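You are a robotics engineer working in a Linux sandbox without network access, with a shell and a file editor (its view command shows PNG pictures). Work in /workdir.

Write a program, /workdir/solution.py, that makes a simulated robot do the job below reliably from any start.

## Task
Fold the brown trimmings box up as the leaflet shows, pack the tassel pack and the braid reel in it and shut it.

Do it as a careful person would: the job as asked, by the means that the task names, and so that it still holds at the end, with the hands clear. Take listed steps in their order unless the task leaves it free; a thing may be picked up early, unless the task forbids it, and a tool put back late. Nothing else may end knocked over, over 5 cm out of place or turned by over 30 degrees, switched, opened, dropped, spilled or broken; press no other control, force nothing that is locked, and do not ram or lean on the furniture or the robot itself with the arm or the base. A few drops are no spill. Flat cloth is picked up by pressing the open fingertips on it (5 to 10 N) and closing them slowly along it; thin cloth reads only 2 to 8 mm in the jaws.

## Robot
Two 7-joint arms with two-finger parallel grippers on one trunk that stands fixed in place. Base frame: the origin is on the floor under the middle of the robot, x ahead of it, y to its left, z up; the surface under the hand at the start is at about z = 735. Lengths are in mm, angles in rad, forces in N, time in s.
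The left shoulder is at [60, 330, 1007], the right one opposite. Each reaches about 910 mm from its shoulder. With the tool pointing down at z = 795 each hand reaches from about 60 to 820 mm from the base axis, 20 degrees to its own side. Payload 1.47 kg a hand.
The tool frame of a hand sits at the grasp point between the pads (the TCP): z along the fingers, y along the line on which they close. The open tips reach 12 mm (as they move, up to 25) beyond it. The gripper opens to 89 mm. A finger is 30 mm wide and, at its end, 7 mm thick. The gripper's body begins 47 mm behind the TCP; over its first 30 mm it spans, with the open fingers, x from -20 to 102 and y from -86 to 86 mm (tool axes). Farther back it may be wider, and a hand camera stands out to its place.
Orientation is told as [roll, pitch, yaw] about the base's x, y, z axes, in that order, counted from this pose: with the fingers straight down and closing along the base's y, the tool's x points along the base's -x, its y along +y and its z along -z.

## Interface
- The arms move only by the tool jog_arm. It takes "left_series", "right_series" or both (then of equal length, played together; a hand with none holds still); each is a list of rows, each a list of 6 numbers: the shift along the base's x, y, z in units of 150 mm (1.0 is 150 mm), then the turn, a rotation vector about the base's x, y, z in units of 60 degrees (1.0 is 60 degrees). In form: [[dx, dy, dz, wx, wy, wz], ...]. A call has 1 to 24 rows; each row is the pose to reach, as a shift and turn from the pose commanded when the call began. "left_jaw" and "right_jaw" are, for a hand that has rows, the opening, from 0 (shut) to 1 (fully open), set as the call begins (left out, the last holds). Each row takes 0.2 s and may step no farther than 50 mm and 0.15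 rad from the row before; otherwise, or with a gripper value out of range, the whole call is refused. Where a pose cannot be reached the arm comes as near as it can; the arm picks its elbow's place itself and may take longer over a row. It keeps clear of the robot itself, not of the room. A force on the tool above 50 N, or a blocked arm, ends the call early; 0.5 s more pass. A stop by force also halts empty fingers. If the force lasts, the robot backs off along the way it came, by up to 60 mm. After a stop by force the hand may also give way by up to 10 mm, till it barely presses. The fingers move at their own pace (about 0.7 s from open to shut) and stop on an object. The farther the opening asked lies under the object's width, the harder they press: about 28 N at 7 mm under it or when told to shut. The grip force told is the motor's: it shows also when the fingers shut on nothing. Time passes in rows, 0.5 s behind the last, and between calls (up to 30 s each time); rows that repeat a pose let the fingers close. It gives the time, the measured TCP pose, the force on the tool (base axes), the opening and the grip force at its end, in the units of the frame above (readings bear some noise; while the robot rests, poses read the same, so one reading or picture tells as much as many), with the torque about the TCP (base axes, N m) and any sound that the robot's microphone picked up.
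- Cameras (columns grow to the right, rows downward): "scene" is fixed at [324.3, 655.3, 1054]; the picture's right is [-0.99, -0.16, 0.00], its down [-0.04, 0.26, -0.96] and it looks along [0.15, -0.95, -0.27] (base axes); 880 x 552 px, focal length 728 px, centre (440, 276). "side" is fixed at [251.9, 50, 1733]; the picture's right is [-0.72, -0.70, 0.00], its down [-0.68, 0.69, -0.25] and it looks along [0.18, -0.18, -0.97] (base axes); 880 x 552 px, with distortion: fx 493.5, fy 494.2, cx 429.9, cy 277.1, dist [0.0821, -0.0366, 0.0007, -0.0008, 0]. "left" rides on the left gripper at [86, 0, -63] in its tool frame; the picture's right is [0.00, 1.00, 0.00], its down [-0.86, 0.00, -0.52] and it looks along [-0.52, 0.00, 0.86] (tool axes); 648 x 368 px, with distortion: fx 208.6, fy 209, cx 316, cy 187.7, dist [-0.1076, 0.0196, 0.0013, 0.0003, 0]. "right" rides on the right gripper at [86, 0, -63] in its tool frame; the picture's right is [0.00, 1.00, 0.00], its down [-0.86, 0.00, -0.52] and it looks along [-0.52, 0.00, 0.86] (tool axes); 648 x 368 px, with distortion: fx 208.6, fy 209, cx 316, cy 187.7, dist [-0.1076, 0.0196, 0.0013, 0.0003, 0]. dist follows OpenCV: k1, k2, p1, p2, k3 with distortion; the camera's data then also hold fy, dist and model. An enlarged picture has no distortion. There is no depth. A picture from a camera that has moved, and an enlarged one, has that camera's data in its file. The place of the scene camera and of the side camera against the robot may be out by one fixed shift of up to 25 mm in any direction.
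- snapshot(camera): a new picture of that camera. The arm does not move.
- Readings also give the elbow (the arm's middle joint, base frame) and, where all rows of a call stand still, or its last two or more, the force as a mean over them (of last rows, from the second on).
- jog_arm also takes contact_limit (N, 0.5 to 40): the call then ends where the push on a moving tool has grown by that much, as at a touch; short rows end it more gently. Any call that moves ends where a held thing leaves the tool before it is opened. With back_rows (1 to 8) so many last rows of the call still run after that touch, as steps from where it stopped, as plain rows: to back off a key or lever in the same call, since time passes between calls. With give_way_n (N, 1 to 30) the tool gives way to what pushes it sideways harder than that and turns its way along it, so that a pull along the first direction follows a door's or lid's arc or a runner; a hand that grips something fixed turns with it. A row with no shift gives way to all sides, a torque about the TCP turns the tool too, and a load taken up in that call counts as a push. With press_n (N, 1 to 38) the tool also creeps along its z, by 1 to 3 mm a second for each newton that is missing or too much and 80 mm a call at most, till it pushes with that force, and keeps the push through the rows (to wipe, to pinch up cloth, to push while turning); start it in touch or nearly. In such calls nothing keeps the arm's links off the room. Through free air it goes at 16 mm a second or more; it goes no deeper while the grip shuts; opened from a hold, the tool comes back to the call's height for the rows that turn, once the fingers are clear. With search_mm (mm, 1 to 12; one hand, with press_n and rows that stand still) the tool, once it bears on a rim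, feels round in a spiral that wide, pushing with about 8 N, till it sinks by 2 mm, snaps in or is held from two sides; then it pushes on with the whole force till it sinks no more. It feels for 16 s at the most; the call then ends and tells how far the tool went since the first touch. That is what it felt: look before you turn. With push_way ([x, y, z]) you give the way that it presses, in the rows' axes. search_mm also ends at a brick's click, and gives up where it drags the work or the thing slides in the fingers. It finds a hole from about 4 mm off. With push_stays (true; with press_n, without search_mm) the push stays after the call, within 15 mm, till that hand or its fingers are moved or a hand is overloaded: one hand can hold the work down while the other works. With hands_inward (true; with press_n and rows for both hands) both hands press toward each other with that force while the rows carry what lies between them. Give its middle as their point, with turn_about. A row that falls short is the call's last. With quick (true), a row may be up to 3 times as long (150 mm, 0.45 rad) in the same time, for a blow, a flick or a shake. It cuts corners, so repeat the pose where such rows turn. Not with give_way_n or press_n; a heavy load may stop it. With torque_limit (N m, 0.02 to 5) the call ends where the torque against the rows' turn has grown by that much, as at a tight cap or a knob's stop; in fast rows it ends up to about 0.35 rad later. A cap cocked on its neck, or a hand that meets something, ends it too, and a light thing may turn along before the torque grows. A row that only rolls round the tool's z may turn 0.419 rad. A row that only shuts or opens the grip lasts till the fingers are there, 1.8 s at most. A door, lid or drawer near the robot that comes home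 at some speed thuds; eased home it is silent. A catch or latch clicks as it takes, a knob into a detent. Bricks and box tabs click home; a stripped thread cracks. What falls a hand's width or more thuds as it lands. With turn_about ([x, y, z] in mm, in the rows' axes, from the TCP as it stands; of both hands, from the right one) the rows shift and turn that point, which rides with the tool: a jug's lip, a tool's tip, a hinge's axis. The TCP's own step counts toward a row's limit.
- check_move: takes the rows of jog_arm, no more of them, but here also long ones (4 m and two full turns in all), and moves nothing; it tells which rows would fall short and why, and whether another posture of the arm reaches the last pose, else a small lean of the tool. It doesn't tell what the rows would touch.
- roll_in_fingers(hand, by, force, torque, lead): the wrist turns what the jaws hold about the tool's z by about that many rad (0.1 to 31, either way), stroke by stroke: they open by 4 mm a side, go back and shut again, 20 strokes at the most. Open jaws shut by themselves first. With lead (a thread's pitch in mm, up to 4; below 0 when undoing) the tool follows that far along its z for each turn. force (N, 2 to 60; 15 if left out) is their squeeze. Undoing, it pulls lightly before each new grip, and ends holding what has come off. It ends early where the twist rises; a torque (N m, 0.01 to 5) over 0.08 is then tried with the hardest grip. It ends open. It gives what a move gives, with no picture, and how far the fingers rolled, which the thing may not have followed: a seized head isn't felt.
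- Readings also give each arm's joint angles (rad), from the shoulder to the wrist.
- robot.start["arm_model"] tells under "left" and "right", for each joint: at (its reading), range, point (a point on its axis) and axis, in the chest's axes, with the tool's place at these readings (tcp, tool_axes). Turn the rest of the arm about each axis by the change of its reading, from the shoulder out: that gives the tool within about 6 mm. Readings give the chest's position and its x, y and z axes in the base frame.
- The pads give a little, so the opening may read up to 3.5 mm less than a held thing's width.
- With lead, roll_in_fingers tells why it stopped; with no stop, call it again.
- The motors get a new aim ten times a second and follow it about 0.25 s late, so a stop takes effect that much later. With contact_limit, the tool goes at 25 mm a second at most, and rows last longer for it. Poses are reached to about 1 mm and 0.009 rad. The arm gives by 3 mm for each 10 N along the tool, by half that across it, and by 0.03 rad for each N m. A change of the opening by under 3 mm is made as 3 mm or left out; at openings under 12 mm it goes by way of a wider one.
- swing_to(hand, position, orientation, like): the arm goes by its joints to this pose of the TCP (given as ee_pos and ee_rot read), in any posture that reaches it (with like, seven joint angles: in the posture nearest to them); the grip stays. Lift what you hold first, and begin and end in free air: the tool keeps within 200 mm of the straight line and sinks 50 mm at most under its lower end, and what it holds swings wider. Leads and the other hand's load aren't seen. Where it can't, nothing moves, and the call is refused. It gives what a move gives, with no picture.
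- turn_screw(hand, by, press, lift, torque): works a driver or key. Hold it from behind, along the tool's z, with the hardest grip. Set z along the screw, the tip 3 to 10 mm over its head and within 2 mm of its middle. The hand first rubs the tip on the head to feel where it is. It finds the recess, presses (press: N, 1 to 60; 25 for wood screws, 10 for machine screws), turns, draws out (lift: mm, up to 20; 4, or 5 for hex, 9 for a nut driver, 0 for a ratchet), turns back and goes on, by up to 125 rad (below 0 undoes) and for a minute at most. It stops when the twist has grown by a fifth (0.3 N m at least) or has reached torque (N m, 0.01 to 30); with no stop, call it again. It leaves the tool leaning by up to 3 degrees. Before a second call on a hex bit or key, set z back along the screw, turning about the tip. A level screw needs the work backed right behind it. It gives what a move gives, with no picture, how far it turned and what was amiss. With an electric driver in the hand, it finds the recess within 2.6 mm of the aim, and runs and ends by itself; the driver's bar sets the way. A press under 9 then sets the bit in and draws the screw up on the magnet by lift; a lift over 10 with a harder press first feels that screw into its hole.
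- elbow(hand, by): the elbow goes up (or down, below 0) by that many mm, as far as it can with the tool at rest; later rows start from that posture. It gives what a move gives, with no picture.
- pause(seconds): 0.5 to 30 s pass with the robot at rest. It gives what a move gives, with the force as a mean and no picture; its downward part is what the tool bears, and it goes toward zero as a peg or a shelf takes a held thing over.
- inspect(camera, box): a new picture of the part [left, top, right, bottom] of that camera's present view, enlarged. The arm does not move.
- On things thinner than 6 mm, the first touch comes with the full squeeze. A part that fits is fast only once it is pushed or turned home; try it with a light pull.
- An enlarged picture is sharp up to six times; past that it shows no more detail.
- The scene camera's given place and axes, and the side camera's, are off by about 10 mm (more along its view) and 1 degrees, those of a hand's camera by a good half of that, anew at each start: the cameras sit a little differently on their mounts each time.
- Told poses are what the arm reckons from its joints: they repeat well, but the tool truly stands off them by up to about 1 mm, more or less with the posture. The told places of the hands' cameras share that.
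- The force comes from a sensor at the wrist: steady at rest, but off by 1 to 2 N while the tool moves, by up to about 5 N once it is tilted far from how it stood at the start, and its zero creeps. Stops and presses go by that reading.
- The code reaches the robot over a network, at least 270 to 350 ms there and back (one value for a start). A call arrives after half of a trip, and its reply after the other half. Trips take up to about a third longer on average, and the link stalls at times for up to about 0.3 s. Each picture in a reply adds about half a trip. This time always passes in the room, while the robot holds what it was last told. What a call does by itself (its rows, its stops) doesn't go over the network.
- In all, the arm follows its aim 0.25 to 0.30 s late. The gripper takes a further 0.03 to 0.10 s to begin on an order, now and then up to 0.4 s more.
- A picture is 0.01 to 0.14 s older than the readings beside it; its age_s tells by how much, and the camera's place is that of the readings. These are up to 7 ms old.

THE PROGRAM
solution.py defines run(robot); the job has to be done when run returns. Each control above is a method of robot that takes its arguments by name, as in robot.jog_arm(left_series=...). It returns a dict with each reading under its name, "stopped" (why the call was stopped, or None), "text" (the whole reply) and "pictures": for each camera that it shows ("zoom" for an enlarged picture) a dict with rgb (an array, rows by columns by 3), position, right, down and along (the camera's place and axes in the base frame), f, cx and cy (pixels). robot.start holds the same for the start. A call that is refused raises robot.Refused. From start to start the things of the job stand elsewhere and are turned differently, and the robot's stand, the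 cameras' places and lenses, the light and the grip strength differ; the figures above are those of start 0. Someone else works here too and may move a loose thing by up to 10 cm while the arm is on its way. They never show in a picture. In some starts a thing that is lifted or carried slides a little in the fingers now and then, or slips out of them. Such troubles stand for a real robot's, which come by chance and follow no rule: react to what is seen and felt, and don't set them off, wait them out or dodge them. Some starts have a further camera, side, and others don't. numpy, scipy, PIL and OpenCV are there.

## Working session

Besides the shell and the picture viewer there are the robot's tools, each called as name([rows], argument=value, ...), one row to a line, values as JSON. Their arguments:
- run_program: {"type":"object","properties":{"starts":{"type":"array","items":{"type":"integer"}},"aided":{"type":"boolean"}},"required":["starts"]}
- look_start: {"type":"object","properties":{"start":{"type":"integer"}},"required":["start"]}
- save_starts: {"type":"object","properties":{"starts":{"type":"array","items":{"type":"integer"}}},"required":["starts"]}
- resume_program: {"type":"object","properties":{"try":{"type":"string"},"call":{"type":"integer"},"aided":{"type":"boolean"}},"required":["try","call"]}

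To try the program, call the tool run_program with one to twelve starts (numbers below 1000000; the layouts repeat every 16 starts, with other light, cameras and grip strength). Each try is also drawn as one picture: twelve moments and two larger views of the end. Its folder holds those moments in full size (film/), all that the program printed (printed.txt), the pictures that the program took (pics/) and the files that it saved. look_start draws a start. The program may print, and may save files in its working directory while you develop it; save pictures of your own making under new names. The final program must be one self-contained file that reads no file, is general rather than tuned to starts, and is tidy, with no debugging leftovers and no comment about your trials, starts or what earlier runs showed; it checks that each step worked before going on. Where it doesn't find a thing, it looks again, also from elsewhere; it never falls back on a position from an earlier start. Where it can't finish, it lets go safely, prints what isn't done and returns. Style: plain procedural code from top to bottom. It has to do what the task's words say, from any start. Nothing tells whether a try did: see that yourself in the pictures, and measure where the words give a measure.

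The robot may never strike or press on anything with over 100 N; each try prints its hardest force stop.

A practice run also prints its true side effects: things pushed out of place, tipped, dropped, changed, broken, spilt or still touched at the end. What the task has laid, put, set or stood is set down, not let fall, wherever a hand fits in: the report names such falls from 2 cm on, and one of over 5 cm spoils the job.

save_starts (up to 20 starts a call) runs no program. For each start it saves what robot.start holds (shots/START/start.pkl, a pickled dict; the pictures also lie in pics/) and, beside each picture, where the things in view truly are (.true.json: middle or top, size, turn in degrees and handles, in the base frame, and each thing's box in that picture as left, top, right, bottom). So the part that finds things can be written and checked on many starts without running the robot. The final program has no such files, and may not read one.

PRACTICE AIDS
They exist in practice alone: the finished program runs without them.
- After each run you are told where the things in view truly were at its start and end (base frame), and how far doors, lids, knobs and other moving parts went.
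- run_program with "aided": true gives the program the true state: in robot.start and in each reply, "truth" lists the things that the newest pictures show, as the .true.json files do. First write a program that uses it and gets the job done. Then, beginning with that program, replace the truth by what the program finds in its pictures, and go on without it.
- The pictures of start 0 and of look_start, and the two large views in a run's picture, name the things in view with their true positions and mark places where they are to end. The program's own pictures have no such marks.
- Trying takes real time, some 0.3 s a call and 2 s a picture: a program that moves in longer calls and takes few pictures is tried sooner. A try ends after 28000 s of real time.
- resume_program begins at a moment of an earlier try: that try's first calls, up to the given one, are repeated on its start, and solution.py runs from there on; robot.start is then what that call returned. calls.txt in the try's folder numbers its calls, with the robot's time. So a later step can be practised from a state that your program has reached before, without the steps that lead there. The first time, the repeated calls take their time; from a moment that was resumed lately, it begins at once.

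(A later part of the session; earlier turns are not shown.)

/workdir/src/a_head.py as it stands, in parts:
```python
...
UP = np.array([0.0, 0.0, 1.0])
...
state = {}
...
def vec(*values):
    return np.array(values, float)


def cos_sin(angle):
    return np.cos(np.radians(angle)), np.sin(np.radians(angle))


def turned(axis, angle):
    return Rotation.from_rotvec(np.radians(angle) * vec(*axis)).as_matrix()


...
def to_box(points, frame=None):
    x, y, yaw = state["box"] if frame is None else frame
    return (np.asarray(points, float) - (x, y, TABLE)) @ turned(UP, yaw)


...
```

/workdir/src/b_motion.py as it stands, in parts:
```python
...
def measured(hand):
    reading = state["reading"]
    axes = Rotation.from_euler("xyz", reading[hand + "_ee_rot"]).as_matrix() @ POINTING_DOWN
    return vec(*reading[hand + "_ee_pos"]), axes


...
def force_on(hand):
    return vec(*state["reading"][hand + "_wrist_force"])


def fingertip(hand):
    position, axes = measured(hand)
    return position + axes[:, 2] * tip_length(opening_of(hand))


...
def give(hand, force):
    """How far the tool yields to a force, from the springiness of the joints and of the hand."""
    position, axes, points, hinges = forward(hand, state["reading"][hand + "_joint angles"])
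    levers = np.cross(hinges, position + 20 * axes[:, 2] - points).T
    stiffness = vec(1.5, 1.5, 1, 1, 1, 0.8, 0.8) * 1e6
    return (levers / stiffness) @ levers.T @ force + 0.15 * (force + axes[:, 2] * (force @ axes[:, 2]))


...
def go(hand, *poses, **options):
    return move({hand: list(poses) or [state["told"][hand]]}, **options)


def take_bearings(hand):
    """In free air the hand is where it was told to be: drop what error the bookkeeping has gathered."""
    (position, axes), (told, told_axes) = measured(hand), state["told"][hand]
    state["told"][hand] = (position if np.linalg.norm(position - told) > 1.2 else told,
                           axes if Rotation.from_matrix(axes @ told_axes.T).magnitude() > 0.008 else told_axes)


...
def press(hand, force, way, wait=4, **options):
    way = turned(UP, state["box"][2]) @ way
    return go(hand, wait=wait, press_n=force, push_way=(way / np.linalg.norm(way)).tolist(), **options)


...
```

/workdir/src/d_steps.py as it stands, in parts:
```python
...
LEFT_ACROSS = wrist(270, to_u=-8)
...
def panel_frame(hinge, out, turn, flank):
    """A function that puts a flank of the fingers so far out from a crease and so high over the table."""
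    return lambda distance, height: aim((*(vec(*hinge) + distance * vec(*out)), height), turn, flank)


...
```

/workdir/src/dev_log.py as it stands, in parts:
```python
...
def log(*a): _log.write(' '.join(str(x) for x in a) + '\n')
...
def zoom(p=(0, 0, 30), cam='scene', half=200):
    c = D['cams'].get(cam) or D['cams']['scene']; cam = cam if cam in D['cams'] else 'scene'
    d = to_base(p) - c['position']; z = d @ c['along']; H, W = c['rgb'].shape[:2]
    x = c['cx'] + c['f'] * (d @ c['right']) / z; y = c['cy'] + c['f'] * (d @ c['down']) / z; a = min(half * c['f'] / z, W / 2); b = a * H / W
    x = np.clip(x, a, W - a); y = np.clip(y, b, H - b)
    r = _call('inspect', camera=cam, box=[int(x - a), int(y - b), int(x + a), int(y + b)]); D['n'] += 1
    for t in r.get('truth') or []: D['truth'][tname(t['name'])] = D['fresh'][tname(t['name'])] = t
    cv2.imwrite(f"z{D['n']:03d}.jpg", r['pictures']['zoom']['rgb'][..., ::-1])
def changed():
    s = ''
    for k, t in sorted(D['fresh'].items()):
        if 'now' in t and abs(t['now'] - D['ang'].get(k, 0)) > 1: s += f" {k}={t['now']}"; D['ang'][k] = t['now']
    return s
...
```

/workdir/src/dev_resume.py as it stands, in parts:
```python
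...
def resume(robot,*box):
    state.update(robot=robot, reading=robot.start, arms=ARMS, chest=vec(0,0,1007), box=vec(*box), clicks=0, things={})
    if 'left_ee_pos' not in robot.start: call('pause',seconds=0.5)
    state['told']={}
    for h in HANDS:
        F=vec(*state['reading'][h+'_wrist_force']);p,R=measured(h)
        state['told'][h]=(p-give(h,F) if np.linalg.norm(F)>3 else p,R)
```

```bash
cd /workdir && cat src/c_vision.py; cat build.sh dev_log.py dev_shadow.py 2>/dev/null | head -150
```

```text
# ---------------------------------------------------------------- a model of the box

def both_halves(*half):
    return [*half, *[(-u, v) for u, v in half[::-1]]]


def lay_out_panels():
    """For each panel: the panel it hangs on, the way out from its crease, and its outline, which ends in the crease."""
    panels = {
        "floor": (None, (0, 1), both_halves((91.5, -76.6), (91.5, 76.7))),
        "front wall": ("floor", (0, 1), both_halves((92.9, 76.7), (92.9, 131.7))),
        "wall top": ("front wall", (0, 1), both_halves((92.9, 131.7), (92.9, 138.4))),
        "inner wall": ("wall top", (0, 1), both_halves((89, 138.4), (86, 191.8), (67, 191.8), (67, 194.8),
                                                       (33.5, 194.8), (33.5, 191.8))),
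        "back wall": ("floor", (0, -1), both_halves((91.7, -76.6), (91.7, -131.6))),
        "lid": ("back wall", (0, -1), both_halves((87, -131.6), (87, -274.8))),
        "flap": ("lid", (0, -1), both_halves((82.9, -274.8), (71, -323))),
    }
    side = vec((91.5, -73.2), (146.8, -73.2), (146.8, 73.2), (91.5, 73.2))
    ear = vec((145, 73.2), (145, 114), (135.2, 133.7), (95, 133.7), (95, 73.2))
    wing = vec((87, -139), (97, -141), (107.5, -147.5), (118, -160), (134.8, -190), (134.8, -252), (87, -269))
    for where, sign in (("far", 1), ("near", -1)):
        panels[where + " side"] = ("floor", (sign, 0), side * (sign, 1))
        panels[where + " front ear"] = (where + " side", (0, 1), ear * (sign, 1))
        panels[where + " back ear"] = (where + " side", (0, -1), ear * (sign, -1))
        panels[where + " wing"] = ("lid", (sign, 0), wing * (sign, 1))
    return panels


def draw_blank():
    """A map of the flat blank, four pixels to the mm, that holds each panel's number."""
    blank = np.full((2 * BLANK_REACH, 2 * BLANK_REACH), 255, np.uint8)
    for number, (_, _, outline) in enumerate(PANELS.values()):
        cv2.fillPoly(blank, [np.round(4 * vec(*outline) + BLANK_REACH).astype(np.int32)], number)
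    return blank


def panel_at(points):
    cells = np.clip(np.round(4 * points[:, :2]) + BLANK_REACH, 0, 2 * BLANK_REACH - 1).astype(int)
    return BLANK[cells[:, 1], cells[:, 0]]


def dashes(corners, height):
    """Short strokes along a line through these corners, each as a pair of points."""
    strokes = []
    for start, end in zip(vec(*corners), vec(*corners[1:])):
        length = np.linalg.norm(end - start)
        for along in np.linspace(2, length - 2, int(length / 4)):
            strokes.append([(*(start + (end - start) * (along + more) / length), height) for more in (0, 1)])
    return np.reshape(strokes, (-1, 2, 3))


def cut_edges(name):
    """Strokes along both rims of a panel's cut edges; the floor has only those of its slots."""
    if name == "floor":
        slot = vec((32, 68), (68.8, 68), (68.8, 72.4), (32, 72.4), (32, 68))
        return np.concatenate([dashes(slot * (sign, 1), THICKNESS) for sign in (1, -1)])
    strokes = np.concatenate([dashes(PANELS[name][2], height) for height in (0, THICKNESS)])
    aside = 0.8 * np.cross(strokes[:, 1] - strokes[:, 0], UP)
    return strokes[(panel_at(strokes[:, 0] + aside) == 255) | (panel_at(strokes[:, 0] - aside) == 255)]


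def crease_edges(name):
    """Strokes along the outer and the inner corner that a panel's crease makes once it is folded."""
    _, out, outline = PANELS[name]
    ends = vec(outline[0], outline[-1])
    return np.concatenate([dashes(ends - 0.8 * vec(*out), 0), dashes(ends + 1.6 * vec(*out), THICKNESS)])


THICKNESS = 2.8
BLANK_REACH = 1320
PANELS = lay_out_panels()
BLANK = draw_blank()
EDGES = {name: cut_edges(name) for name in PANELS}
FOLDED_EDGES = {name: np.concatenate([EDGES[name], crease_edges(name)]) for name in PANELS}
RIMS = {name: dashes([*outline, outline[0]], THICKNESS / 2)[:, 0] for name, (_, _, outline) in PANELS.items()}


def hangs_on(name, others):
    return name in others or (name is not None and hangs_on(PANELS[name][0], others))


def folded(angles):
    """The turn and the shift that take each panel from the flat blank to its place."""
    places = {None: (np.eye(3), np.zeros(3))}
    for name, (parent, out, outline) in PANELS.items():
        turn, shift = places[parent]
        crease, fold = vec(*outline[0], THICKNESS / 2), turned((out[1], -out[0], 0), angles[name])
        places[name] = turn @ fold, shift + turn @ (crease - fold @ crease)
    return places


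def in_place(points, places):
    """Points that are given panel by panel on the flat blank, in the frame of the folded box."""
    return np.concatenate([flat @ places[name][0].T + places[name][1] for name, flat in points.items()])


def edges_in_sight(view, box, angles, names):
    """For each of these panels, the strokes that no card hides from a view."""
    places, eye = folded(angles), to_box(camera_of(view)[0], box)
    strokes = {name: (FOLDED_EDGES if angles[name] > 45 else EDGES)[name] for name in names}
    spots = in_place(strokes, places)[:, 0]
    hidden = np.zeros(len(spots), bool)
    for number, name in enumerate(PANELS):
        turn, shift = places[name]
        points, origin = (spots - shift) @ turn, (eye - shift) @ turn
        behind = (THICKNESS if origin[2] > THICKNESS / 2 else 0) - points[:, 2]
        part = behind / (origin[2] - points[:, 2] + 1e-9)
        pierced = panel_at(points + part[:, None] * (origin - points)) == number
        hidden |= pierced & (abs(behind) > 0.1) & (part > 0) & (part < 1)
    ends = np.cumsum([len(flat) for flat in strokes.values()])
    return {name: flat[~gone] for (name, flat), gone in zip(strokes.items(), np.split(hidden, ends))}


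# ---------------------------------------------------------------- seeing

FLAT = dict.fromkeys(PANELS, 0.0)
FAINT_EDGE = 0.015                          # change of brightness from pixel to pixel
MOUNT_ERROR = (5, 5, 7, 0.5, 0.5, 0.5)
SHUT_FINGERS = both_halves((11, 31), (16, -8), (32, -16), (65, -34), (95, -50), (95, -80))


def camera_of(view, mount=None):
    """The place and the axes of a view's camera, with the error of its mount (a shift and a turn) taken out."""
    mount = state["mounts"][view["hand"]] if mount is None else mount
    axes = vec(view["right"], view["down"], view["along"])
    return view["position"] + mount[:3] @ axes, Rotation.from_rotvec(np.radians(mount[3:])).as_matrix() @ axes


def project(view, points, mount=None):
    """The pixels of points in the base frame, as complex numbers."""
    position, axes = camera_of(view, mount)
    x, y, depth = np.moveaxis(((points - position) @ axes.T).astype(np.float32), -1, 0)
    depth = np.maximum(depth, 0.4 * np.hypot(x, y))
    x, y = x / depth, y / depth
    k1, k2, p1, p2, k3 = map(float, view["dist"])
    square = x * x + y * y
    scale = 1 + square * (k1 + square * (k2 + square * k3)) + 2 * (p1 * y + p2 * x)
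    return view["cx"] + view["f"] * (x * scale + p2 * square) + 1j * (view["cy"] + view["fy"] * (y * scale + p1 * square))


def blurred(image, sigma):
    return cv2.GaussianBlur(image, (0, 0), sigma)


def sample(image, pixels):
    if pixels.size == 0:
        return np.zeros(pixels.shape + image.shape[2:])
    places = np.atleast_2d(pixels).astype(np.complex64)
    values = cv2.remap(image, places.real.copy(), places.imag.copy(), cv2.INTER_LINEAR)
    return values.reshape(pixels.shape + image.shape[2:])


def slopes_of(image):
    return [cv2.Scharr(image, cv2.CV_32F, *order) / 32 for order in ((1, 0), (0, 1))]


def prepare_view(picture, hand, tool):
    """Add maps to a picture: where the bare mat shows, and each pixel's edge as a vector at twice its angle."""
    view = {"fy": picture["f"], "dist": np.zeros(5), **picture, "hand": hand}
    rgb = blurred(view["rgb"].astype(np.float32), 0.7)
    across, down = slopes_of(rgb) / (blurred(rgb.mean(2), 3)[..., None] + 25)
    edges = np.dstack([(down ** 2 - across ** 2).mean(2), -2 * (across * down).mean(2)])
    edges /= cv2.dilate((down ** 2 + across ** 2).mean(2), np.ones((3, 3)))[..., None] + FAINT_EDGE ** 2
    green = np.uint8(rgb[..., 0] + 6 < 0.9 * rgb[..., 1])
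    mat = cv2.erode(cv2.morphologyEx(green, cv2.MORPH_CLOSE, np.ones((5, 5))), np.ones((5, 5)))
    outline = project(view, tool[0] + vec(*[(15, y, z) for y, z in SHUT_FINGERS]) @ tool[1].T)
    fingers = cv2.fillPoly(np.zeros_like(mat), [np.int32(np.c_[outline.real, outline.imag])], 1)
    edges[(mat | fingers) > 0] = 0
    view.update(edges=edges, mat=np.float32(mat > fingers))
    for scale, sigma in (("fine", 0.8), ("coarse", 2.5)):
        standing_out = (blurred(edges, sigma) - blurred(edges, 4 * sigma)) * (1 + sigma)
        view[scale] = np.dstack([standing_out, blurred(view["mat"], sigma)])
    return view


def take_view(hand):
    return prepare_view(call("snapshot", camera=hand)["pictures"][hand], hand, measured(hand))


def agreement(view, strokes, scale):
    """How well each stroke lies on an edge that runs its way. Strokes on the bare mat count against."""
    pixels = project(view, strokes)
    run = pixels[..., 1] - pixels[..., 0]
    doubled = (run / (abs(run) + 1e-6)) ** 2
    seen = sample(view[scale], pixels[..., 0])
    return (seen[..., 0] * doubled.real + seen[..., 1] * doubled.imag - 0.5 * seen[..., 2]) * np.minimum(abs(run), 1)


def fit_of(views, box, angles, names=PANELS, scale="fine"):
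    """How well these panels fit the views: their edges count for them, and any mat that they should hide against."""
    fit, places = 0, folded(angles)
    for view in views:
        fit += agreement(view, to_base(in_place(edges_in_sight(view, box, angles, names), places), box), scale).sum()
        card = np.zeros_like(view["mat"])
        for name in names:
            rim = project(view, to_base(in_place({name: RIMS[name]}, places), box))
            cv2.fillPoly(card, [np.int32(np.c_[rim.real, rim.imag].round())], 1)
        fit -= (card * view["mat"]).sum() / 30
    return fit


def settle(views, box, angles, names=PANELS, play=0, calibrate=False):
    """Pull the model onto the nearest edges. Creases give by about `play`, the cameras' mounts with `calibrate`."""
    values = np.r_[box, state["mounts"]["left"], state["mounts"]["right"], [angles[name] for name in PANELS]]
    leeway = np.r_[100, 100, 30, calibrate * vec(*2 * MOUNT_ERROR), [play * (abs(angles[name]) > 4) for name in PANELS]]
    usual, free = np.r_[box, np.zeros(12), values[15:]], np.flatnonzero(leeway)
    strokes = [edges_in_sight(view, box, angles, names) for view in views]

    def pixels_at(values):
        places, mounts = folded(dict(zip(PANELS, values[15:]))), {"left": values[3:9], "right": values[9:15]}
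        return [project(view, to_base(in_place(flat, places), values[:3]), mounts[view["hand"]])
                for view, flat in zip(views, strokes)]

    start = np.concatenate(pixels_at(values))
    run = start[:, 1] - start[:, 0]
    moves = [np.concatenate(pixels_at(values + 0.1 * step))[:, 0] - start[:, 0] for step in np.eye(len(values))[free]]
    slopes = 10 * (moves * run.conj()).imag.T / (abs(run[:, None]) + 1e-6)
    for width in np.geomspace(7, 1.1, 40) if calibrate else np.geomspace(4, 1.1, 14):
        offsets, seen = width * np.linspace(-2.5, 2.5, 25), []
        for view, pixels in zip(views, pixels_at(values)):
            way = np.exp(1j * np.angle(pixels[:, 1:] - pixels[:, :1]))
            seen.append(sample(view["edges"], pixels[:, :1] + 1j * way * offsets) @ (1, 1j) / way ** 2)
        seen = np.concatenate(seen)
        pull = np.maximum(seen.real - abs(seen.imag), 0) ** 2 * np.exp(-0.5 * (offsets / width) ** 2)
        weighted = slopes.T * pull.max(1) * np.minimum(abs(run), 1)
        stiffness = (2 / leeway[free]) ** 2
        values[free] += np.linalg.solve(weighted @ slopes + np.diag(stiffness),
                                        weighted @ (pull @ offsets / (pull.sum(1) + 1e-9)) + stiffness * (usual - values)[free])
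    state["mounts"] = {"left": values[3:9], "right": values[9:15]}
    return values[:3], dict(zip(PANELS, values[15:]))


def likely_poses(views, around, reach, turn, angles, names=PANELS):
    """The poses of the box, within a reach and a turn of another, at which these panels fit best at a rough look."""
    steps, yaws = np.arange(-reach, reach + 1, 8), np.arange(-turn, turn + 1, 3)
    shifts = np.stack(np.meshgrid(steps, steps, [0], indexing="ij"), -1).reshape(-1, 1, 1, 3)
    fits = np.zeros((len(yaws), len(steps), len(steps)))
    for view in views:
        strokes = in_place(edges_in_sight(view, around, angles, names), folded(angles))
        strokes = strokes[::len(strokes) // 140 + 1]
        for layer, yaw in zip(fits, yaws):
            layer += agreement(view, to_base(strokes, around + (0, 0, yaw)) + shifts, "coarse").sum(1).reshape(layer.shape)
    peaks = np.argwhere(fits == maximum_filter(fits, 5))
    return [around + (steps[x], steps[y], yaws[yaw]) for yaw, x, y in peaks[np.argsort(-fits[tuple(peaks.T)])[:5]]]


def find_blank(view, around):
    """The pose of the flat blank in the view of a camera whose mount is not known yet, and how well it fits."""
    found = []
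    for guess in likely_poses([view], around, 200, 54, FLAT):
        box = settle([view], guess, FLAT, calibrate=True)[0]
        found.append((box, fit_of([view], box, FLAT)))
        state["mounts"][view["hand"]] = np.zeros(6)
    return max(found, key=lambda entry: entry[1])


def find_box(views, shapes):
    """The pose and the angles of the box and how well they fit. It is folded as expected or has one of these shapes."""
    expected = state["angles"]
    steady = [name for name in PANELS if not hangs_on(name, shapes[0])]
    guesses = [state["box"], *likely_poses(views, state["box"], 120, 24, expected, steady)]
    box = max((settle(views, guess, expected, steady)[0] for guess in guesses),
              key=lambda box: fit_of(views, box, expected, steady))
    shapes = sorted(({**expected, **shape} for shape in shapes), key=lambda shape: -fit_of(views, box, shape, scale="coarse"))
    found = []
    for shape in (expected, *shapes[:4]):
        pose, angles = settle(views, box, shape, play=3)
        found.append((pose, angles, fit_of(views, pose, angles) + 4 * (shape is expected)))
    state["found"] = found
    return max(found, key=lambda entry: entry[2])


def from_above(view, middle, reach, height):
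    """A view redrawn as a map of a level square, a pixel to the mm, with x to the right and y downward."""
    steps = np.arange(-reach, reach + 1)
    points = np.stack(np.meshgrid(middle[0] + steps, middle[1] + steps, TABLE + height), -1)[:, :, 0]
    return blurred(sample(view["rgb"].astype(np.float32), project(view, points)), 1)


def spot_pack(chart):
    """The middle and the heading of the purple patch that has the pack's size."""
    red, green, blue = np.moveaxis(chart, -1, 0)
    purple = np.uint8((blue > 1.02 * green + 3) & (red > 1.04 * green + 3))
    purple = cv2.morphologyEx(purple, cv2.MORPH_OPEN, np.ones((3, 3)))
    purple = cv2.morphologyEx(purple, cv2.MORPH_CLOSE, np.ones((9, 9)))
    patches = cv2.findContours(purple, cv2.RETR_EXTERNAL, cv2.CHAIN_APPROX_SIMPLE)[0]
    for patch in sorted(patches, key=cv2.contourArea, reverse=True):
        middle, size, angle = cv2.minAreaRect(patch)
        if 72 < max(size) < 125 and 34 < min(size) < 80 and cv2.contourArea(patch) > 1800:
            return vec(*middle), angle + 90 * (size[1] > size[0])
    return None


def spot_reel(chart):
    """The middle of the reel, found by its white rim and dark hub, which show even where the sun bleaches its label."""
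    x, y = np.meshgrid(np.arange(-34, 35), np.arange(-34, 35))
    radius = np.hypot(x, y) + 1e-6

    def rising_at(channel, ring):
        slopes = np.dstack(slopes_of(chart[..., channel]))
        slopes /= np.linalg.norm(slopes, axis=2, keepdims=True) + 1
        band = np.exp(-0.5 * (radius - ring) ** 2)
        return sum(cv2.filter2D(slopes[..., axis], -1, np.float32(part / radius * band / band.sum()))
                   for axis, part in enumerate((x, y)))

    rims = [0.6 * rising_at(2, 23.5 * size) - rising_at(2, 28.5 * size) for size in (0.96, 1, 1.04)]
    _, fit, _, middle = cv2.minMaxLoc(np.max(rims, 0) + 0.5 * rising_at(0, 5))
    state["reel_fit"] = fit
    return (vec(*middle), 0) if fit > 1.05 else None


def find_thing(name, view, around, reach):
    """Note where a thing lies and how it is turned, if the view shows it within reach of a point."""
    found = (spot_pack if name == "tassel pack" else spot_reel)(from_above(view, around, reach, 21))
    if found:
        heading = (found[1] + 80) % 180 - 80
        before = state["things"].get(name, (0, 0, heading))[2]
        if abs(heading - before) > 170:
            heading -= 180 * np.sign(heading - before)
        state["things"][name] = vec(*(found[0] - reach + around[:2]), heading)
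    return bool(found)


def look(shapes=({},)):
    """Find the box anew with both hands' cameras; if it does not show, try again from elsewhere."""
    for u, v, z in ((0, 0, 0), (20, -50, 40), (30, 50, 40)):
        travel({"left": aim((u - 85, v + 90, z + 225), wrist(180, 30, -18)),
                "right": aim((u - 10, v - 170, z + 240), wrist(180, -30))}, opening=0)
        box, angles, fit = find_box([take_view(hand) for hand in HANDS], shapes)
        if fit > 20:
            state.update(box=box, angles=angles)
            return
    raise RuntimeError("the box is not to be seen")


def seek(name):
    """Look for a thing where it last lay, then from higher up, there and on the way to the box."""
    last, box = state["things"][name], state["box"]
    for part, height in ((0, 140), (0, 250), (0.5, 250), (1, 250)):
        x, y, _ = last + part * (box - last)
        travel({"left": aim((0, 0, height), wrist(THINGS[name][2]), frame=(x, y, last[2] * (height < 200)))}, opening=89)
        if find_thing(name, take_view("left"), (x, y), height + 50):
            return
    raise RuntimeError(f"the {name} is not to be seen")


# sh build.sh [dev parts...]
cd /workdir/src; cat a_head.py b_motion.py $(ls c_*.py 2>/dev/null) d_steps.py "$@" > ../solution.py; cd ..; python3 -c "import solution"
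```

```bash
cd /workdir && cat src/dev_log.py src/dev_shadow.py src/dev_resume.py; cat lk.sh fr.sh sum.sh; ls runs | tail -30
```

```text
# ================================================================ DEV: logging and dataset
import pickle, time as _time, traceback
np.set_printoptions(suppress=True); _log = open('log.txt', 'w', buffering=1); D = {'n': 0, 'truth': {}, 'fresh': {}, 't0': _time.time(), 'ang': {}}
def log(*a): _log.write(' '.join(str(x) for x in a) + '\n')
def tname(n):
    n = n.replace('brown trimmings box', '').strip() or 'base'
    return n.replace('left', 'far').replace('right', 'near').replace('lid wing', 'wing').replace('lid flap', 'flap')
KNOWN = ('time', 'left_', 'right_', 'chest', 'left joints allow', 'right joints allow', 'stops so far')
_call = call
def call(control, **k):
    who = [f.name for f in traceback.extract_stack()[:-1] if f.name not in ('move', 'go', '<lambda>', 'call', '<listcomp>', '<dictcomp>')][-2:]
    try: r = _call(control, **k)
    except Exception as e:
        log('REFUSED', control, who, str(e)[:300]); raise
    D['n'] += 1
    for t in r.get('truth') or []:
        if control in ('snapshot', 'inspect'): D['truth'][tname(t['name'])] = D['fresh'][tname(t['name'])] = t
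    if control in ('snapshot', 'inspect'):
        c = dict(list(r['pictures'].values())[0]); c['rgb'] = cv2.imencode('.png', c['rgb'])[1]
        pickle.dump(dict(cam=k['camera'], pic=c, truth={tname(t['name']): t for t in r.get('truth') or []}, who=who, stage=D.get('stage'),
                         hands={h: (*measured(h), opening_of(h)) for h in HANDS}, box=state.get('box'), angles=dict(state.get('angles', {}))), open(f"p{D['n']:03d}.pkl", 'wb'))
    elif control != 'check_move':
        s = f"[{D['n']}] {r['time']:.0f}s {'/'.join(who)}{'' if control == 'jog_arm' else ' ' + control}:"
        for h in HANDS:
            B = turned(UP, state['box'][2]) if 'box' in state else np.eye(3); F = vec(*r[h + '_wrist_force']) @ B
            if h + '_series' in k or k.get('hand') == h or np.linalg.norm(F) > 3:
                p = to_box(fingertip(h)) if 'box' in state else fingertip(h)
                q = np.array(r[h + '_joint angles']); lo, hi = np.transpose(state['arms'][h]['range']); m = np.minimum(q - lo, hi - q)
                s += f" {h[0].upper()}{p.round(1).tolist()} F{F.round(0).astype(int).tolist()}" + (f" w{opening_of(h)}" if opening_of(h) > .5 else '') + (f" LIM q{m.argmin() + 1}={np.degrees(q[m.argmin()]):.0f}" if m.min() < .12 else '')
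        log(s.replace(', ', ','), ' | '.join(l[:160] for l in r['text'].split('\n') if not l.startswith(KNOWN)))
    return r
LOC = {'back wall': (0, -76.64), 'front wall': (0, 76.7), 'far side': (91.5, 0), 'near side': (-91.5, 0)}
def true_frame(T):
    a = [LOC[k] for k in LOC if k in T]; b = [T[k]['pivot'][:2] for k in LOC if k in T]
    if 'base' in T: a.append((0, 0)); b.append(T['base']['centre'][:2])
    if len(a) < 3: return None
    a = np.array(a); b = np.array(b); a0 = a - a.mean(0); b0 = b - b.mean(0)
    th = np.degrees(np.arctan2((a0[:, 0] * b0[:, 1] - a0[:, 1] * b0[:, 0]).sum(), (a0 * b0).sum()))
    return vec(*(b.mean(0) - turned(UP, th)[:2, :2] @ a.mean(0)), th)
def zoom(p=(0, 0, 30), cam='scene', half=200):
    c = D['cams'].get(cam) or D['cams']['scene']; cam = cam if cam in D['cams'] else 'scene'
    d = to_base(p) - c['position']; z = d @ c['along']; H, W = c['rgb'].shape[:2]
    x = c['cx'] + c['f'] * (d @ c['right']) / z; y = c['cy'] + c['f'] * (d @ c['down']) / z; a = min(half * c['f'] / z, W / 2); b = a * H / W
    x = np.clip(x, a, W - a); y = np.clip(y, b, H - b)
    r = _call('inspect', camera=cam, box=[int(x - a), int(y - b), int(x + a), int(y + b)]); D['n'] += 1
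    for t in r.get('truth') or []: D['truth'][tname(t['name'])] = D['fresh'][tname(t['name'])] = t
    cv2.imwrite(f"z{D['n']:03d}.jpg", r['pictures']['zoom']['rgb'][..., ::-1])
def changed():
    s = ''
    for k, t in sorted(D['fresh'].items()):
        if 'now' in t and abs(t['now'] - D['ang'].get(k, 0)) > 1: s += f" {k}={t['now']}"; D['ang'][k] = t['now']
    return s
_run = run
def run(robot):
    D['cams'] = robot.start.get('pictures') or {}
    if 'scene' not in D['cams']: D['cams'] = robot.snapshot(camera='scene')['pictures']
    for t in robot.start.get('truth') or []: D['truth'][tname(t['name'])] = t
    try: _run(robot)
    except Exception as e:
        log('EXC', traceback.format_exc()[-900:]); zoom()
    log('real seconds', round(_time.time() - D['t0']))
def print(*a):
    log('SAY', *a)
    if 'box' in state: D['fresh'] = {}; zoom(); log('   NOW', changed())
_look = None
def probe():
    D['fresh'] = {}; zoom((0,0,60),half=170); zoom((0,0,60),cam='side',half=170); f = true_frame(D['fresh']); log('   PROBE', None if f is None else (f - state['box']).round(1), changed())
_find_box = find_box
def find_box(views, shapes):
    n = D['n']; t = _time.process_time(); before = dict(box=state['box'], angles=dict(state['angles']))
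    box, angles, fit = _find_box(views, shapes); t = _time.process_time() - t
    keys = list(shapes[0])[:3]; s = f"   LOOK {n - 1} {box.round(1)} fit {fit:.0f} cpu {t:.0f} " + ' '.join(f'{k}={angles[k]:.0f}' for k in keys)
    f = true = None
    if D['truth']:
        f = true_frame(D['fresh']); true = {**FLAT, **{k: t['now'] for k, t in D['truth'].items() if 'now' in t}}
        if f is not None: s += f" ERR {(box - f).round(1)} " + ' '.join(f'{k}:{angles[k]:.0f}/{true[k]:.0f}' for k in PANELS if abs(angles[k] - true[k]) > 4 and k in D['fresh'])
    log(s); D['fresh'] = {}
    pickle.dump(dict(box=box if f is None else f, angles=true or angles, est=(box, angles, fit), before=before, shapes=shapes, mounts=state['mounts']), open(f"t{n - 1:03d}.pkl", 'wb'))
    return box, angles, fit
_look = look
def look(*a):
    D['fresh'] = {}; _look(*a)
_find_thing = find_thing
def find_thing(k, *a):
    ok = _find_thing(k, *a); t = D['truth'].get(k)
    log('   THING', k, state['things'][k].round() if ok else 'NOT FOUND', (t['centre'], t['yaw']) if t else '', round(state['reel_fit'], 2) if 'reel' in k else ''); return ok
_plan_room = plan_room
def plan_room():
    f = true_frame(D['truth']); log('   LOOK survey =', state['box'].round(1), 'ERR', None if f is None else (state['box'] - f).round(1), *[m.round(1) for m in state['mounts'].values()]); _plan_room()
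ARMS={'left': {'at': [0.07069, 0.16581, 0.46321, 1.8319, -0.08029, 1.16256, -2.58082], 'range': [[-3.05433, 3.05433], [-2.02458, 2.05949], [-3.05433, 3.05433], [-0.05236, 3.15905], [-3.05433, 3.05433], [-1.65806, 3.10669], [-3.05433, 3.05433]], 'point': [[60.0, 330.0, 0.0], [60.0, 330.0, 0.0], [108.2, 326.6, 289.0], [152.8, 299.9, 281.2], [448.3, 121.8, 216.1], [448.3, 121.8, 216.1], [512.7, 81.4, 119.1]], 'axis': [[0.0, 0.0, -1.0], [0.0707, 0.9975, 0.0], [-0.1646, 0.0117, -0.9863], [0.5028, 0.8612, -0.0737], [-0.7773, 0.4879, 0.3972], [0.5316, 0.847, -0.0001], [0.0003, -0.0001, 1.0]], 'slides': [False, False, False, False, False, False, False], 'tcp': [512.6, 81.4, -30.7], 'tool_axes': [[-1.0, -0.0003, 0.0003], [-0.0003, 1.0, 0.0001], [-0.0003, 0.0001, -1.0]]}, 'right': {'at': [-0.97791, -0.66113, 0.69516, 2.1869, 0.40177, 1.49557, 2.71503], 'range': [[-3.05433, 3.05433], [-2.02458, 2.05949], [-3.05433, 3.05433], [-0.05236, 3.15905], [-3.05433, 3.05433], [-1.65806, 3.10669], [-3.05433, 3.05433]], 'point': [[60.0, -330.0, 0.0], [60.0, -330.0, 0.0], [-40.5, -180.8, 231.3], [5.2, -188.4, 256.0], [333.5, -304.0, 302.6], [333.5, -304.0, 302.6], [402.9, -335.8, 205.9]], 'axis': [[0.0, 0.0, 1.0], [0.8294, 0.5587, 0.0], [-0.343, 0.5092, 0.7893], [0.3545, 0.8484, -0.3932], [0.9082, -0.4125, -0.0713], [0.4133, 0.9106, -0.0034], [0.0021, -0.0047, -1.0]], 'slides': [False, False, False, False, False, False, False], 'tcp': [403.2, -336.5, 56.1], 'tool_axes': [[-1.0, -0.0004, -0.0021], [-0.0004, 1.0, -0.0047], [0.0021, -0.0047, -1.0]]}}
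def resume(robot,*box):
    state.update(robot=robot, reading=robot.start, arms=ARMS, chest=vec(0,0,1007), box=vec(*box), clicks=0, things={})
    if 'left_ee_pos' not in robot.start: call('pause',seconds=0.5)
    state['told']={}
    for h in HANDS:
        F=vec(*state['reading'][h+'_wrist_force']);p,R=measured(h)
        state['told'][h]=(p-give(h,F) if np.linalg.norm(F)>3 else p,R)
grep -E "LOOK|SAY|THING|EXC|Error|REFUSED" runs/$1/log.txt | sed 's/LOOK//;s/cpu [0-9]*//;s/ \[[^]]*\] fit/ fit/;s/  */ /g; s/ wall//g;s/far /f./g;s/near /n./g;s/back ear/be/g;s/front ear/fe/g;s/the force on the tool passed.*/50N/' | cut -c1-${2:-120}
grep -E "roll_over|push_tabs|press_top|SAY|heard|PROBE.*wall top" runs/$1/log.txt | sed 's/fold_front.//; s/the force on the tool passed.*//; s/push_tabs_home/P/; s/roll_over/R/; s/the force on the tool changed.*/touch/;s/  */ /g; s/ wall=/=/g;s/far /f./g;s/near /n./g;s/back ear/be/g;s/front ear/fe/g; s/; the commanded.*//;s/head pan.*\]//' | cut -c1-130
# summary of the newest batch
cd /workdir; n=${1:-$(ls runs | tail -1 | cut -d_ -f1)}
for d in runs/${n}_*; do echo == $d; grep -E "THING|PROBE|NOW|LOOK.*=|REFUSED|real sec|Error|heard|passed its|blocked|out of reach|SAY" $d/log.txt | sed 's/  */ /g; s/ wall=/=/g;s/far /f./g;s/near /n./g;s/back ear/be/g;s/front ear/fe/g' | cut -c1-${2:-220}; done
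028_start0
029_start0
029_start14
029_start6
029_start8
029_start9
030_start8
031_start8
032_start17
032_start21
032_start30
032_start31
033_start19
033_start38
033_start46
033_start47
034_start18
034_start24
034_start35
034_start37
035_start18
035_start24
035_start35
035_start37
036_start52
036_start55
036_start58
036_start59
036_start60
036_start61
```

```bash
cd /workdir && for r in 036_start52 036_start55 036_start58 036_start59 036_start60 036_start61; do echo == $r; grep -E "raise_front/lift_edge|LOOK.*front wall|SAY" runs/$r/log.txt | sed 's/raise_front.lift_edge//; s/  */ /g' | cut -c1-170 | head -32; done
```

```text
== 036_start52
[137] 293s : L[0.1,212.0,5.3] F[0,0,1] R[-0.3,-41.1,2.5] F[1,-5,24] 
[139] 296s : L[0.1,206.6,1.0] F[0,6,7] R[-0.3,-41.1,2.5] F[1,-5,24] 
[140] 298s : L[0.1,206.6,1.1] F[-1,10,5] R[-0.3,-41.1,2.5] F[1,-5,24] 
[141] 303s : L[-0.0,150.8,93.3] F[0,0,0] R[-0.4,-40.7,2.5] F[0,-5,24] 
 LOOK 146 [ 422. -116.3 0.1] fit 251 cpu 2 front wall=11 wall top=9 inner wall=6 ERR [-0.6 -0.4 -0.1] front wall:11/1 wall top:9/-1 inner wall:6/-1
SAY inner wall: its inner half slipped off the fingers
 LOOK 163 [ 421.1 -117.1 0.2] fit 256 cpu 2 front wall=9 wall top=10 inner wall=7 ERR [-1.1 -0.1 0.2] front wall:9/1 wall top:10/-1 inner wall:7/-1
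SAY inner wall: its inner half slipped off the fingers
 LOOK 180 [ 420.4 -118.3 0.2] fit 259 cpu 2 front wall=8 wall top=10 inner wall=7 ERR [-1. -0.1 0. ] front wall:8/2 wall top:10/-1 inner wall:7/-1
SAY inner wall: its inner half slipped off the fingers
 LOOK 197 [ 419.9 -119.2 0.2] fit 252 cpu 2 front wall=7 wall top=10 inner wall=7 ERR [-0.8 -0.6 -0.1] front wall:7/2 wall top:10/-1 inner wall:7/-1
SAY inner wall: its inner half slipped off the fingers
 LOOK 214 [ 419.2 -119.9 0.3] fit 265 cpu 3 front wall=6 wall top=11 inner wall=8 ERR [-1.2 -0.3 -0.1] front wall:6/2 wall top:11/-1 inner wall:8/-1
SAY inner wall: its inner half slipped off the fingers
 LOOK 231 [ 418.7 -121.1 0.2] fit 266 cpu 2 front wall=5 wall top=11 inner wall=8 ERR [-0.9 -0.5 -0.1] wall top:11/-1 inner wall:8/-1
SAY Stopped, as the inner wall will not go to its place. Not done: inner wall, near wing, far wing, flap, back wall, tassel pack, braid reel, lid.
== 036_start55
[133] 307s : L[0.2,211.4,4.9] F[0,0,-1] R[-0.7,-42.0,3.5] F[2,-5,23] 
[135] 311s : L[0.0,206.6,0.6] F[-3,7,5] R[-0.8,-41.9,3.5] F[2,-5,23] 
[136] 312s : L[-0.0,206.5,0.7] F[-1,8,3] R[-0.8,-41.9,3.5] F[2,-5,23] 
[137] 318s : L[-0.5,151.4,93.0] F[0,0,-1] R[-0.8,-41.4,3.5] F[2,-5,24] 
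 LOOK 142 [ 476.5 -122.9 0.6] fit 244 cpu 2 front wall=18 wall top=0 inner wall=0 ERR [-0.1 -0.5 0.2] front wall:18/6
SAY inner wall: its inner half slipped off the fingers
 LOOK 159 [ 476.5 -124.2 0.4] fit 256 cpu 2 front wall=16 wall top=73 inner wall=50 ERR [-0.4 -0.9 0.4] front wall:16/7 wall top:73/4 inner wall:50/-1
SAY inner wall: a move was stopped: stopped in row 4 (right hand): the force on the tool passed its limit at 50 N (the readings are from after the stop); the commanded po
 LOOK 174 [ 478.1 -151.6 0.6] fit 274 cpu 2 front wall=3 wall top=9 inner wall=6 ERR [-0.6 -1. 0.2] inner wall:6/1
 LOOK 211 [ 476.9 -119.5 0.8] fit 268 cpu 1 front wall=89 wall top=84 inner wall=94 ERR [-0.4 -0.7 0.3] 
 LOOK 356 [ 476.4 -119.1 3.1] fit 208 cpu 4 back wall=88 lid=93 flap=86 ERR [-0.7 -1.5 0.2] front wall:97/90 wall top:77/86 near wing:101/91
SAY The box is folded, packed and shut.
== 036_start58
[136] 295s : L[0.5,211.7,5.6] F[0,0,0] R[-1.2,-40.5,2.7] F[-1,-5,25] 
[138] 298s : L[-0.1,207.5,0.1] F[-1,8,5] R[-1.2,-40.4,2.7] F[-1,-5,25] 
[139] 304s : L[0.2,152.1,92.1] F[0,0,0] R[-1.2,-41.1,2.7] F[-1,-5,26] 
 LOOK 144 [ 440.5 -114. 0.6] fit 226 cpu 2 front wall=0 wall top=9 inner wall=6 ERR [-0.6 -1.5 0.5] wall top:9/-1 inner wall:6/-1
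[152] 328s : L[-0.1,211.7,5.4] F[0,0,0] R[0.0,-41.3,3.0] F[1,-5,24] 
[154] 331s : L[-0.4,208.1,0.3] F[-1,8,3] R[-0.1,-41.2,3.0] F[1,-5,24] 
[155] 337s : L[-0.6,151.9,92.4] F[0,0,0] R[-0.1,-42.2,3.0] F[1,-5,24] 
 LOOK 160 [ 440.1 -113.5 0.6] fit 223 cpu 2 front wall=0 wall top=9 inner wall=6 ERR [-0.5 -1.2 0.2] wall top:9/-1 inner wall:6/-0
[168] 361s : L[0.4,211.4,5.0] F[0,0,0] R[-0.8,-41.3,3.0] F[0,-6,25] 
[170] 364s : L[0.4,207.9,0.1] F[-1,9,7] R[-0.8,-41.2,3.0] F[0,-6,25] 
[171] 366s : L[0.4,207.9,0.2] F[1,9,4] R[-0.8,-41.2,3.0] F[0,-6,25] 
[172] 371s : L[0.1,152.2,94.4] F[0,3,3] R[-0.8,-42.1,2.9] F[0,-6,25] 
 LOOK 177 [ 440.2 -113.1 0.6] fit 260 cpu 2 front wall=12 wall top=6 inner wall=4 ERR [-0.2 -1.2 0.3] front wall:12/16 wall top:6/-0
 LOOK 201 [ 439.5 -109.4 0.7] fit 249 cpu 1 front wall=89 wall top=85 inner wall=94 ERR [-0.1 -1.1 0.3] 
SAY The box is folded, packed and shut.
== 036_start59
[136] 296s : L[-0.4,211.8,5.7] F[0,0,0] R[0.3,-40.8,3.4] F[1,-6,25] 
[138] 300s : L[1.0,206.6,0.7] F[0,8,7] R[0.3,-40.7,3.4] F[1,-6,24] 
[139] 301s : L[1.1,206.5,0.8] F[0,10,5] R[0.3,-40.7,3.4] F[1,-6,25] 
[140] 307s : L[1.5,153.1,95.0] F[-1,5,4] R[0.2,-40.3,3.4] F[1,-6,25] 
 LOOK 145 [ 415.4 -197.1 0.1] fit 298 cpu 2 front wall=9 wall top=8 inner wall=5 ERR [-0.3 0.2 -0.3] front wall:9/15 wall top:8/1 inner wall:5/-0
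[153] 331s : L[0.0,211.8,5.0] F[0,0,0] R[0.1,-41.5,3.5] F[2,-8,23] 
[155] 335s : L[0.9,203.6,0.6] F[0,3,5] R[0.1,-41.3,3.5] F[2,-8,22] 
[156] 336s : L[1.0,202.6,0.7] F[1,7,2] R[0.1,-41.2,3.5] F[2,-8,22] 
[157] 337s : L[0.8,202.6,0.6] F[-1,10,4] R[-0.0,-41.2,3.5] F[2,-8,22] 
[158] 343s : L[0.4,151.4,94.3] F[0,2,0] R[-0.1,-36.8,3.6] F[1,-8,22] 
 LOOK 163 [ 415. -196.9 0.1] fit 314 cpu 2 front wall=16 wall top=8 inner wall=5 ERR [-0.4 0.4 -0.3] front wall:16/22 wall top:8/2 inner wall:5/0
 LOOK 187 [ 413.6 -193.4 0.4] fit 269 cpu 1 front wall=90 wall top=85 inner wall=94 ERR [ 0.2 0.2 -0.6] 
SAY The box is folded, packed and shut.
== 036_start60
[134] 309s : L[-0.5,211.4,5.2] F[0,0,0] R[-1.3,-41.3,3.5] F[0,-6,25] 
[136] 312s : L[0.5,206.2,0.4] F[-3,6,6] R[-1.3,-41.2,3.5] F[0,-6,24] 
[137] 313s : L[0.5,206.1,0.5] F[0,8,2] R[-1.3,-41.2,3.5] F[0,-6,25] 
[138] 319s : L[0.3,152.8,94.8] F[0,4,3] R[-1.3,-40.4,3.5] F[0,-5,25] 
 LOOK 143 [ 485.7 -114. 0.5] fit 342 cpu 2 front wall=14 wall top=0 inner wall=0 ERR [-1.2 0.2 -0.1] 
 LOOK 167 [ 483.5 -110.8 0.9] fit 303 cpu 1 front wall=89 wall top=85 inner wall=94 ERR [-1.1 0.6 -0.2] 
SAY The box is folded, packed and shut.
== 036_start61
[134] 301s : L[0.1,211.8,5.6] F[1,0,0] R[-0.2,-41.3,3.8] F[1,-5,25] 
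[136] 305s : L[0.4,205.8,0.7] F[0,7,6] R[-0.3,-41.2,3.8] F[2,-5,24] 
[137] 306s : L[0.5,205.8,0.8] F[0,8,4] R[-0.3,-41.2,3.8] F[2,-5,24] 
[138] 311s : L[0.5,153.5,95.1] F[1,4,2] R[-0.3,-39.9,3.8] F[1,-5,25] 
 LOOK 143 [ 399.6 -201.1 0.3] fit 314 cpu 2 front wall=15 wall top=0 inner wall=0 ERR [-1. 0.9 -0.2] 
 LOOK 167 [ 398.8 -198. 0.6] fit 294 cpu 1 front wall=89 wall top=84 inner wall=94 ERR [-0.8 0.7 -0.4] 
SAY The box is folded, packed and shut.
```

```bash
cd /workdir && grep -E "^\[13[0-9]\]|LOOK 12|LOOK 13" runs/036_start52/log.txt | cut -c1-170; sed -n '136,143p' runs/036_start52/calls.txt | cut -c1-120
```

```text
   LOOK 129 [ 422.2 -116.2    0.2] fit 265 cpu 1 near front ear=85 ERR [-0.7 -0.2  0.2] 
[131] 282s stand_by/travel: L[3.5,98.4,163.8] F[0,0,0] R[0.6,-110.0,159.4] F[0,0,0] 
[132] 286s travel/swing swing_to: L[0.4,110.1,159.6] F[0,0,0] 
[133] 287s attempt/raise_front: L[-1.1,213.5,119.5] F[0,0,1] R[0.3,-42.3,99.6] F[0,0,0] 
[134] 288s raise_front/hold_down: R[1.1,-42.1,7.3] F[0,0,0] 
[135] 291s hold_down/bear_down: R[-0.4,-41.2,2.5] F[1,-5,24] 
[136] 292s attempt/raise_front: L[-0.3,213.9,40.5] F[0,0,0] R[-0.4,-41.2,2.5] F[1,-5,24] 
[137] 293s raise_front/lift_edge: L[0.1,212.0,5.3] F[0,0,1] R[-0.3,-41.1,2.5] F[1,-5,24] 
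[138] 295s lift_edge/press: L[-0.8,211.8,0.8] F[-1,1,4] R[-0.3,-41.1,2.5] F[1,-5,24] 
[139] 296s raise_front/lift_edge: L[0.1,206.6,1.0] F[0,6,7] R[-0.3,-41.1,2.5] F[1,-5,24] 
136 292.1 s jog_arm
137 293.1 s jog_arm
138 295.0 s jog_arm
139 296.5 s jog_arm
140 297.6 s jog_arm
141 303.1 s jog_arm
142 304.4 s jog_arm
143 306.3 s jog_arm
```

```bash
cd /workdir && cat > src/dev_x.py <<'EOF'
def seat(hand, at, out, edge, force):
    take_bearings(hand)
    go(hand, at(edge + 5, 5))
    zero = force_on(hand)
    press(hand, max(3 + zero[2], 1), -UP)
    position, axes = state["told"][hand]
    go(hand, (position - 9 * out, axes), step=3)
    for _ in range(4):
        surplus = force_on(hand) - zero - force * out - 3 * UP
        if abs(surplus @ out) < 1.5 and abs(surplus[2]) < 3: break
        go(hand, (state["told"][hand][0] + give(hand, surplus), axes), step=3)
    return zero
def steps(hand, out, angles, zero, zoomat=()):
    p0, axes = state['told'][hand]; preload = (measured(hand)[0] - p0) @ out
    arc = lambda a: 115.1 * vec(*cos_sin(a)) - preload * vec(*cos_sin(a / 2))
    for a in angles:
        go(hand, (p0 + (arc(a) - arc(0)) @ vec(out, UP), axes), step=2)
        F = force_on(hand) - zero; log('   ANG', a, F.round(1), to_box(fingertip(hand)).round(1))
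        if a in zoomat: zoom((0, 170, 10), half=60)
        if F[1] < 1.5: break
def run(robot):
    resume(robot, 422.2, -116.2, 0.2); D['cams'] = robot.snapshot(camera='scene')['pictures']
    at = panel_frame((0, 76.7), (0, 1), LEFT_ACROSS, -15); out = turned(UP, state["box"][2]) @ (0, 1, 0)
    zero = seat('left', at, out, 115.1, 9)
    steps('left', out, [1, 2, 3, 4, 6, 8, 10, 12, 14, 16, 18, 20], zero, (1, 6))
    zoom((0, 170, 10), half=60); log(changed())
EOF
sh build.sh dev_log.py dev_resume.py dev_x.py
```

```text
(no output)
```

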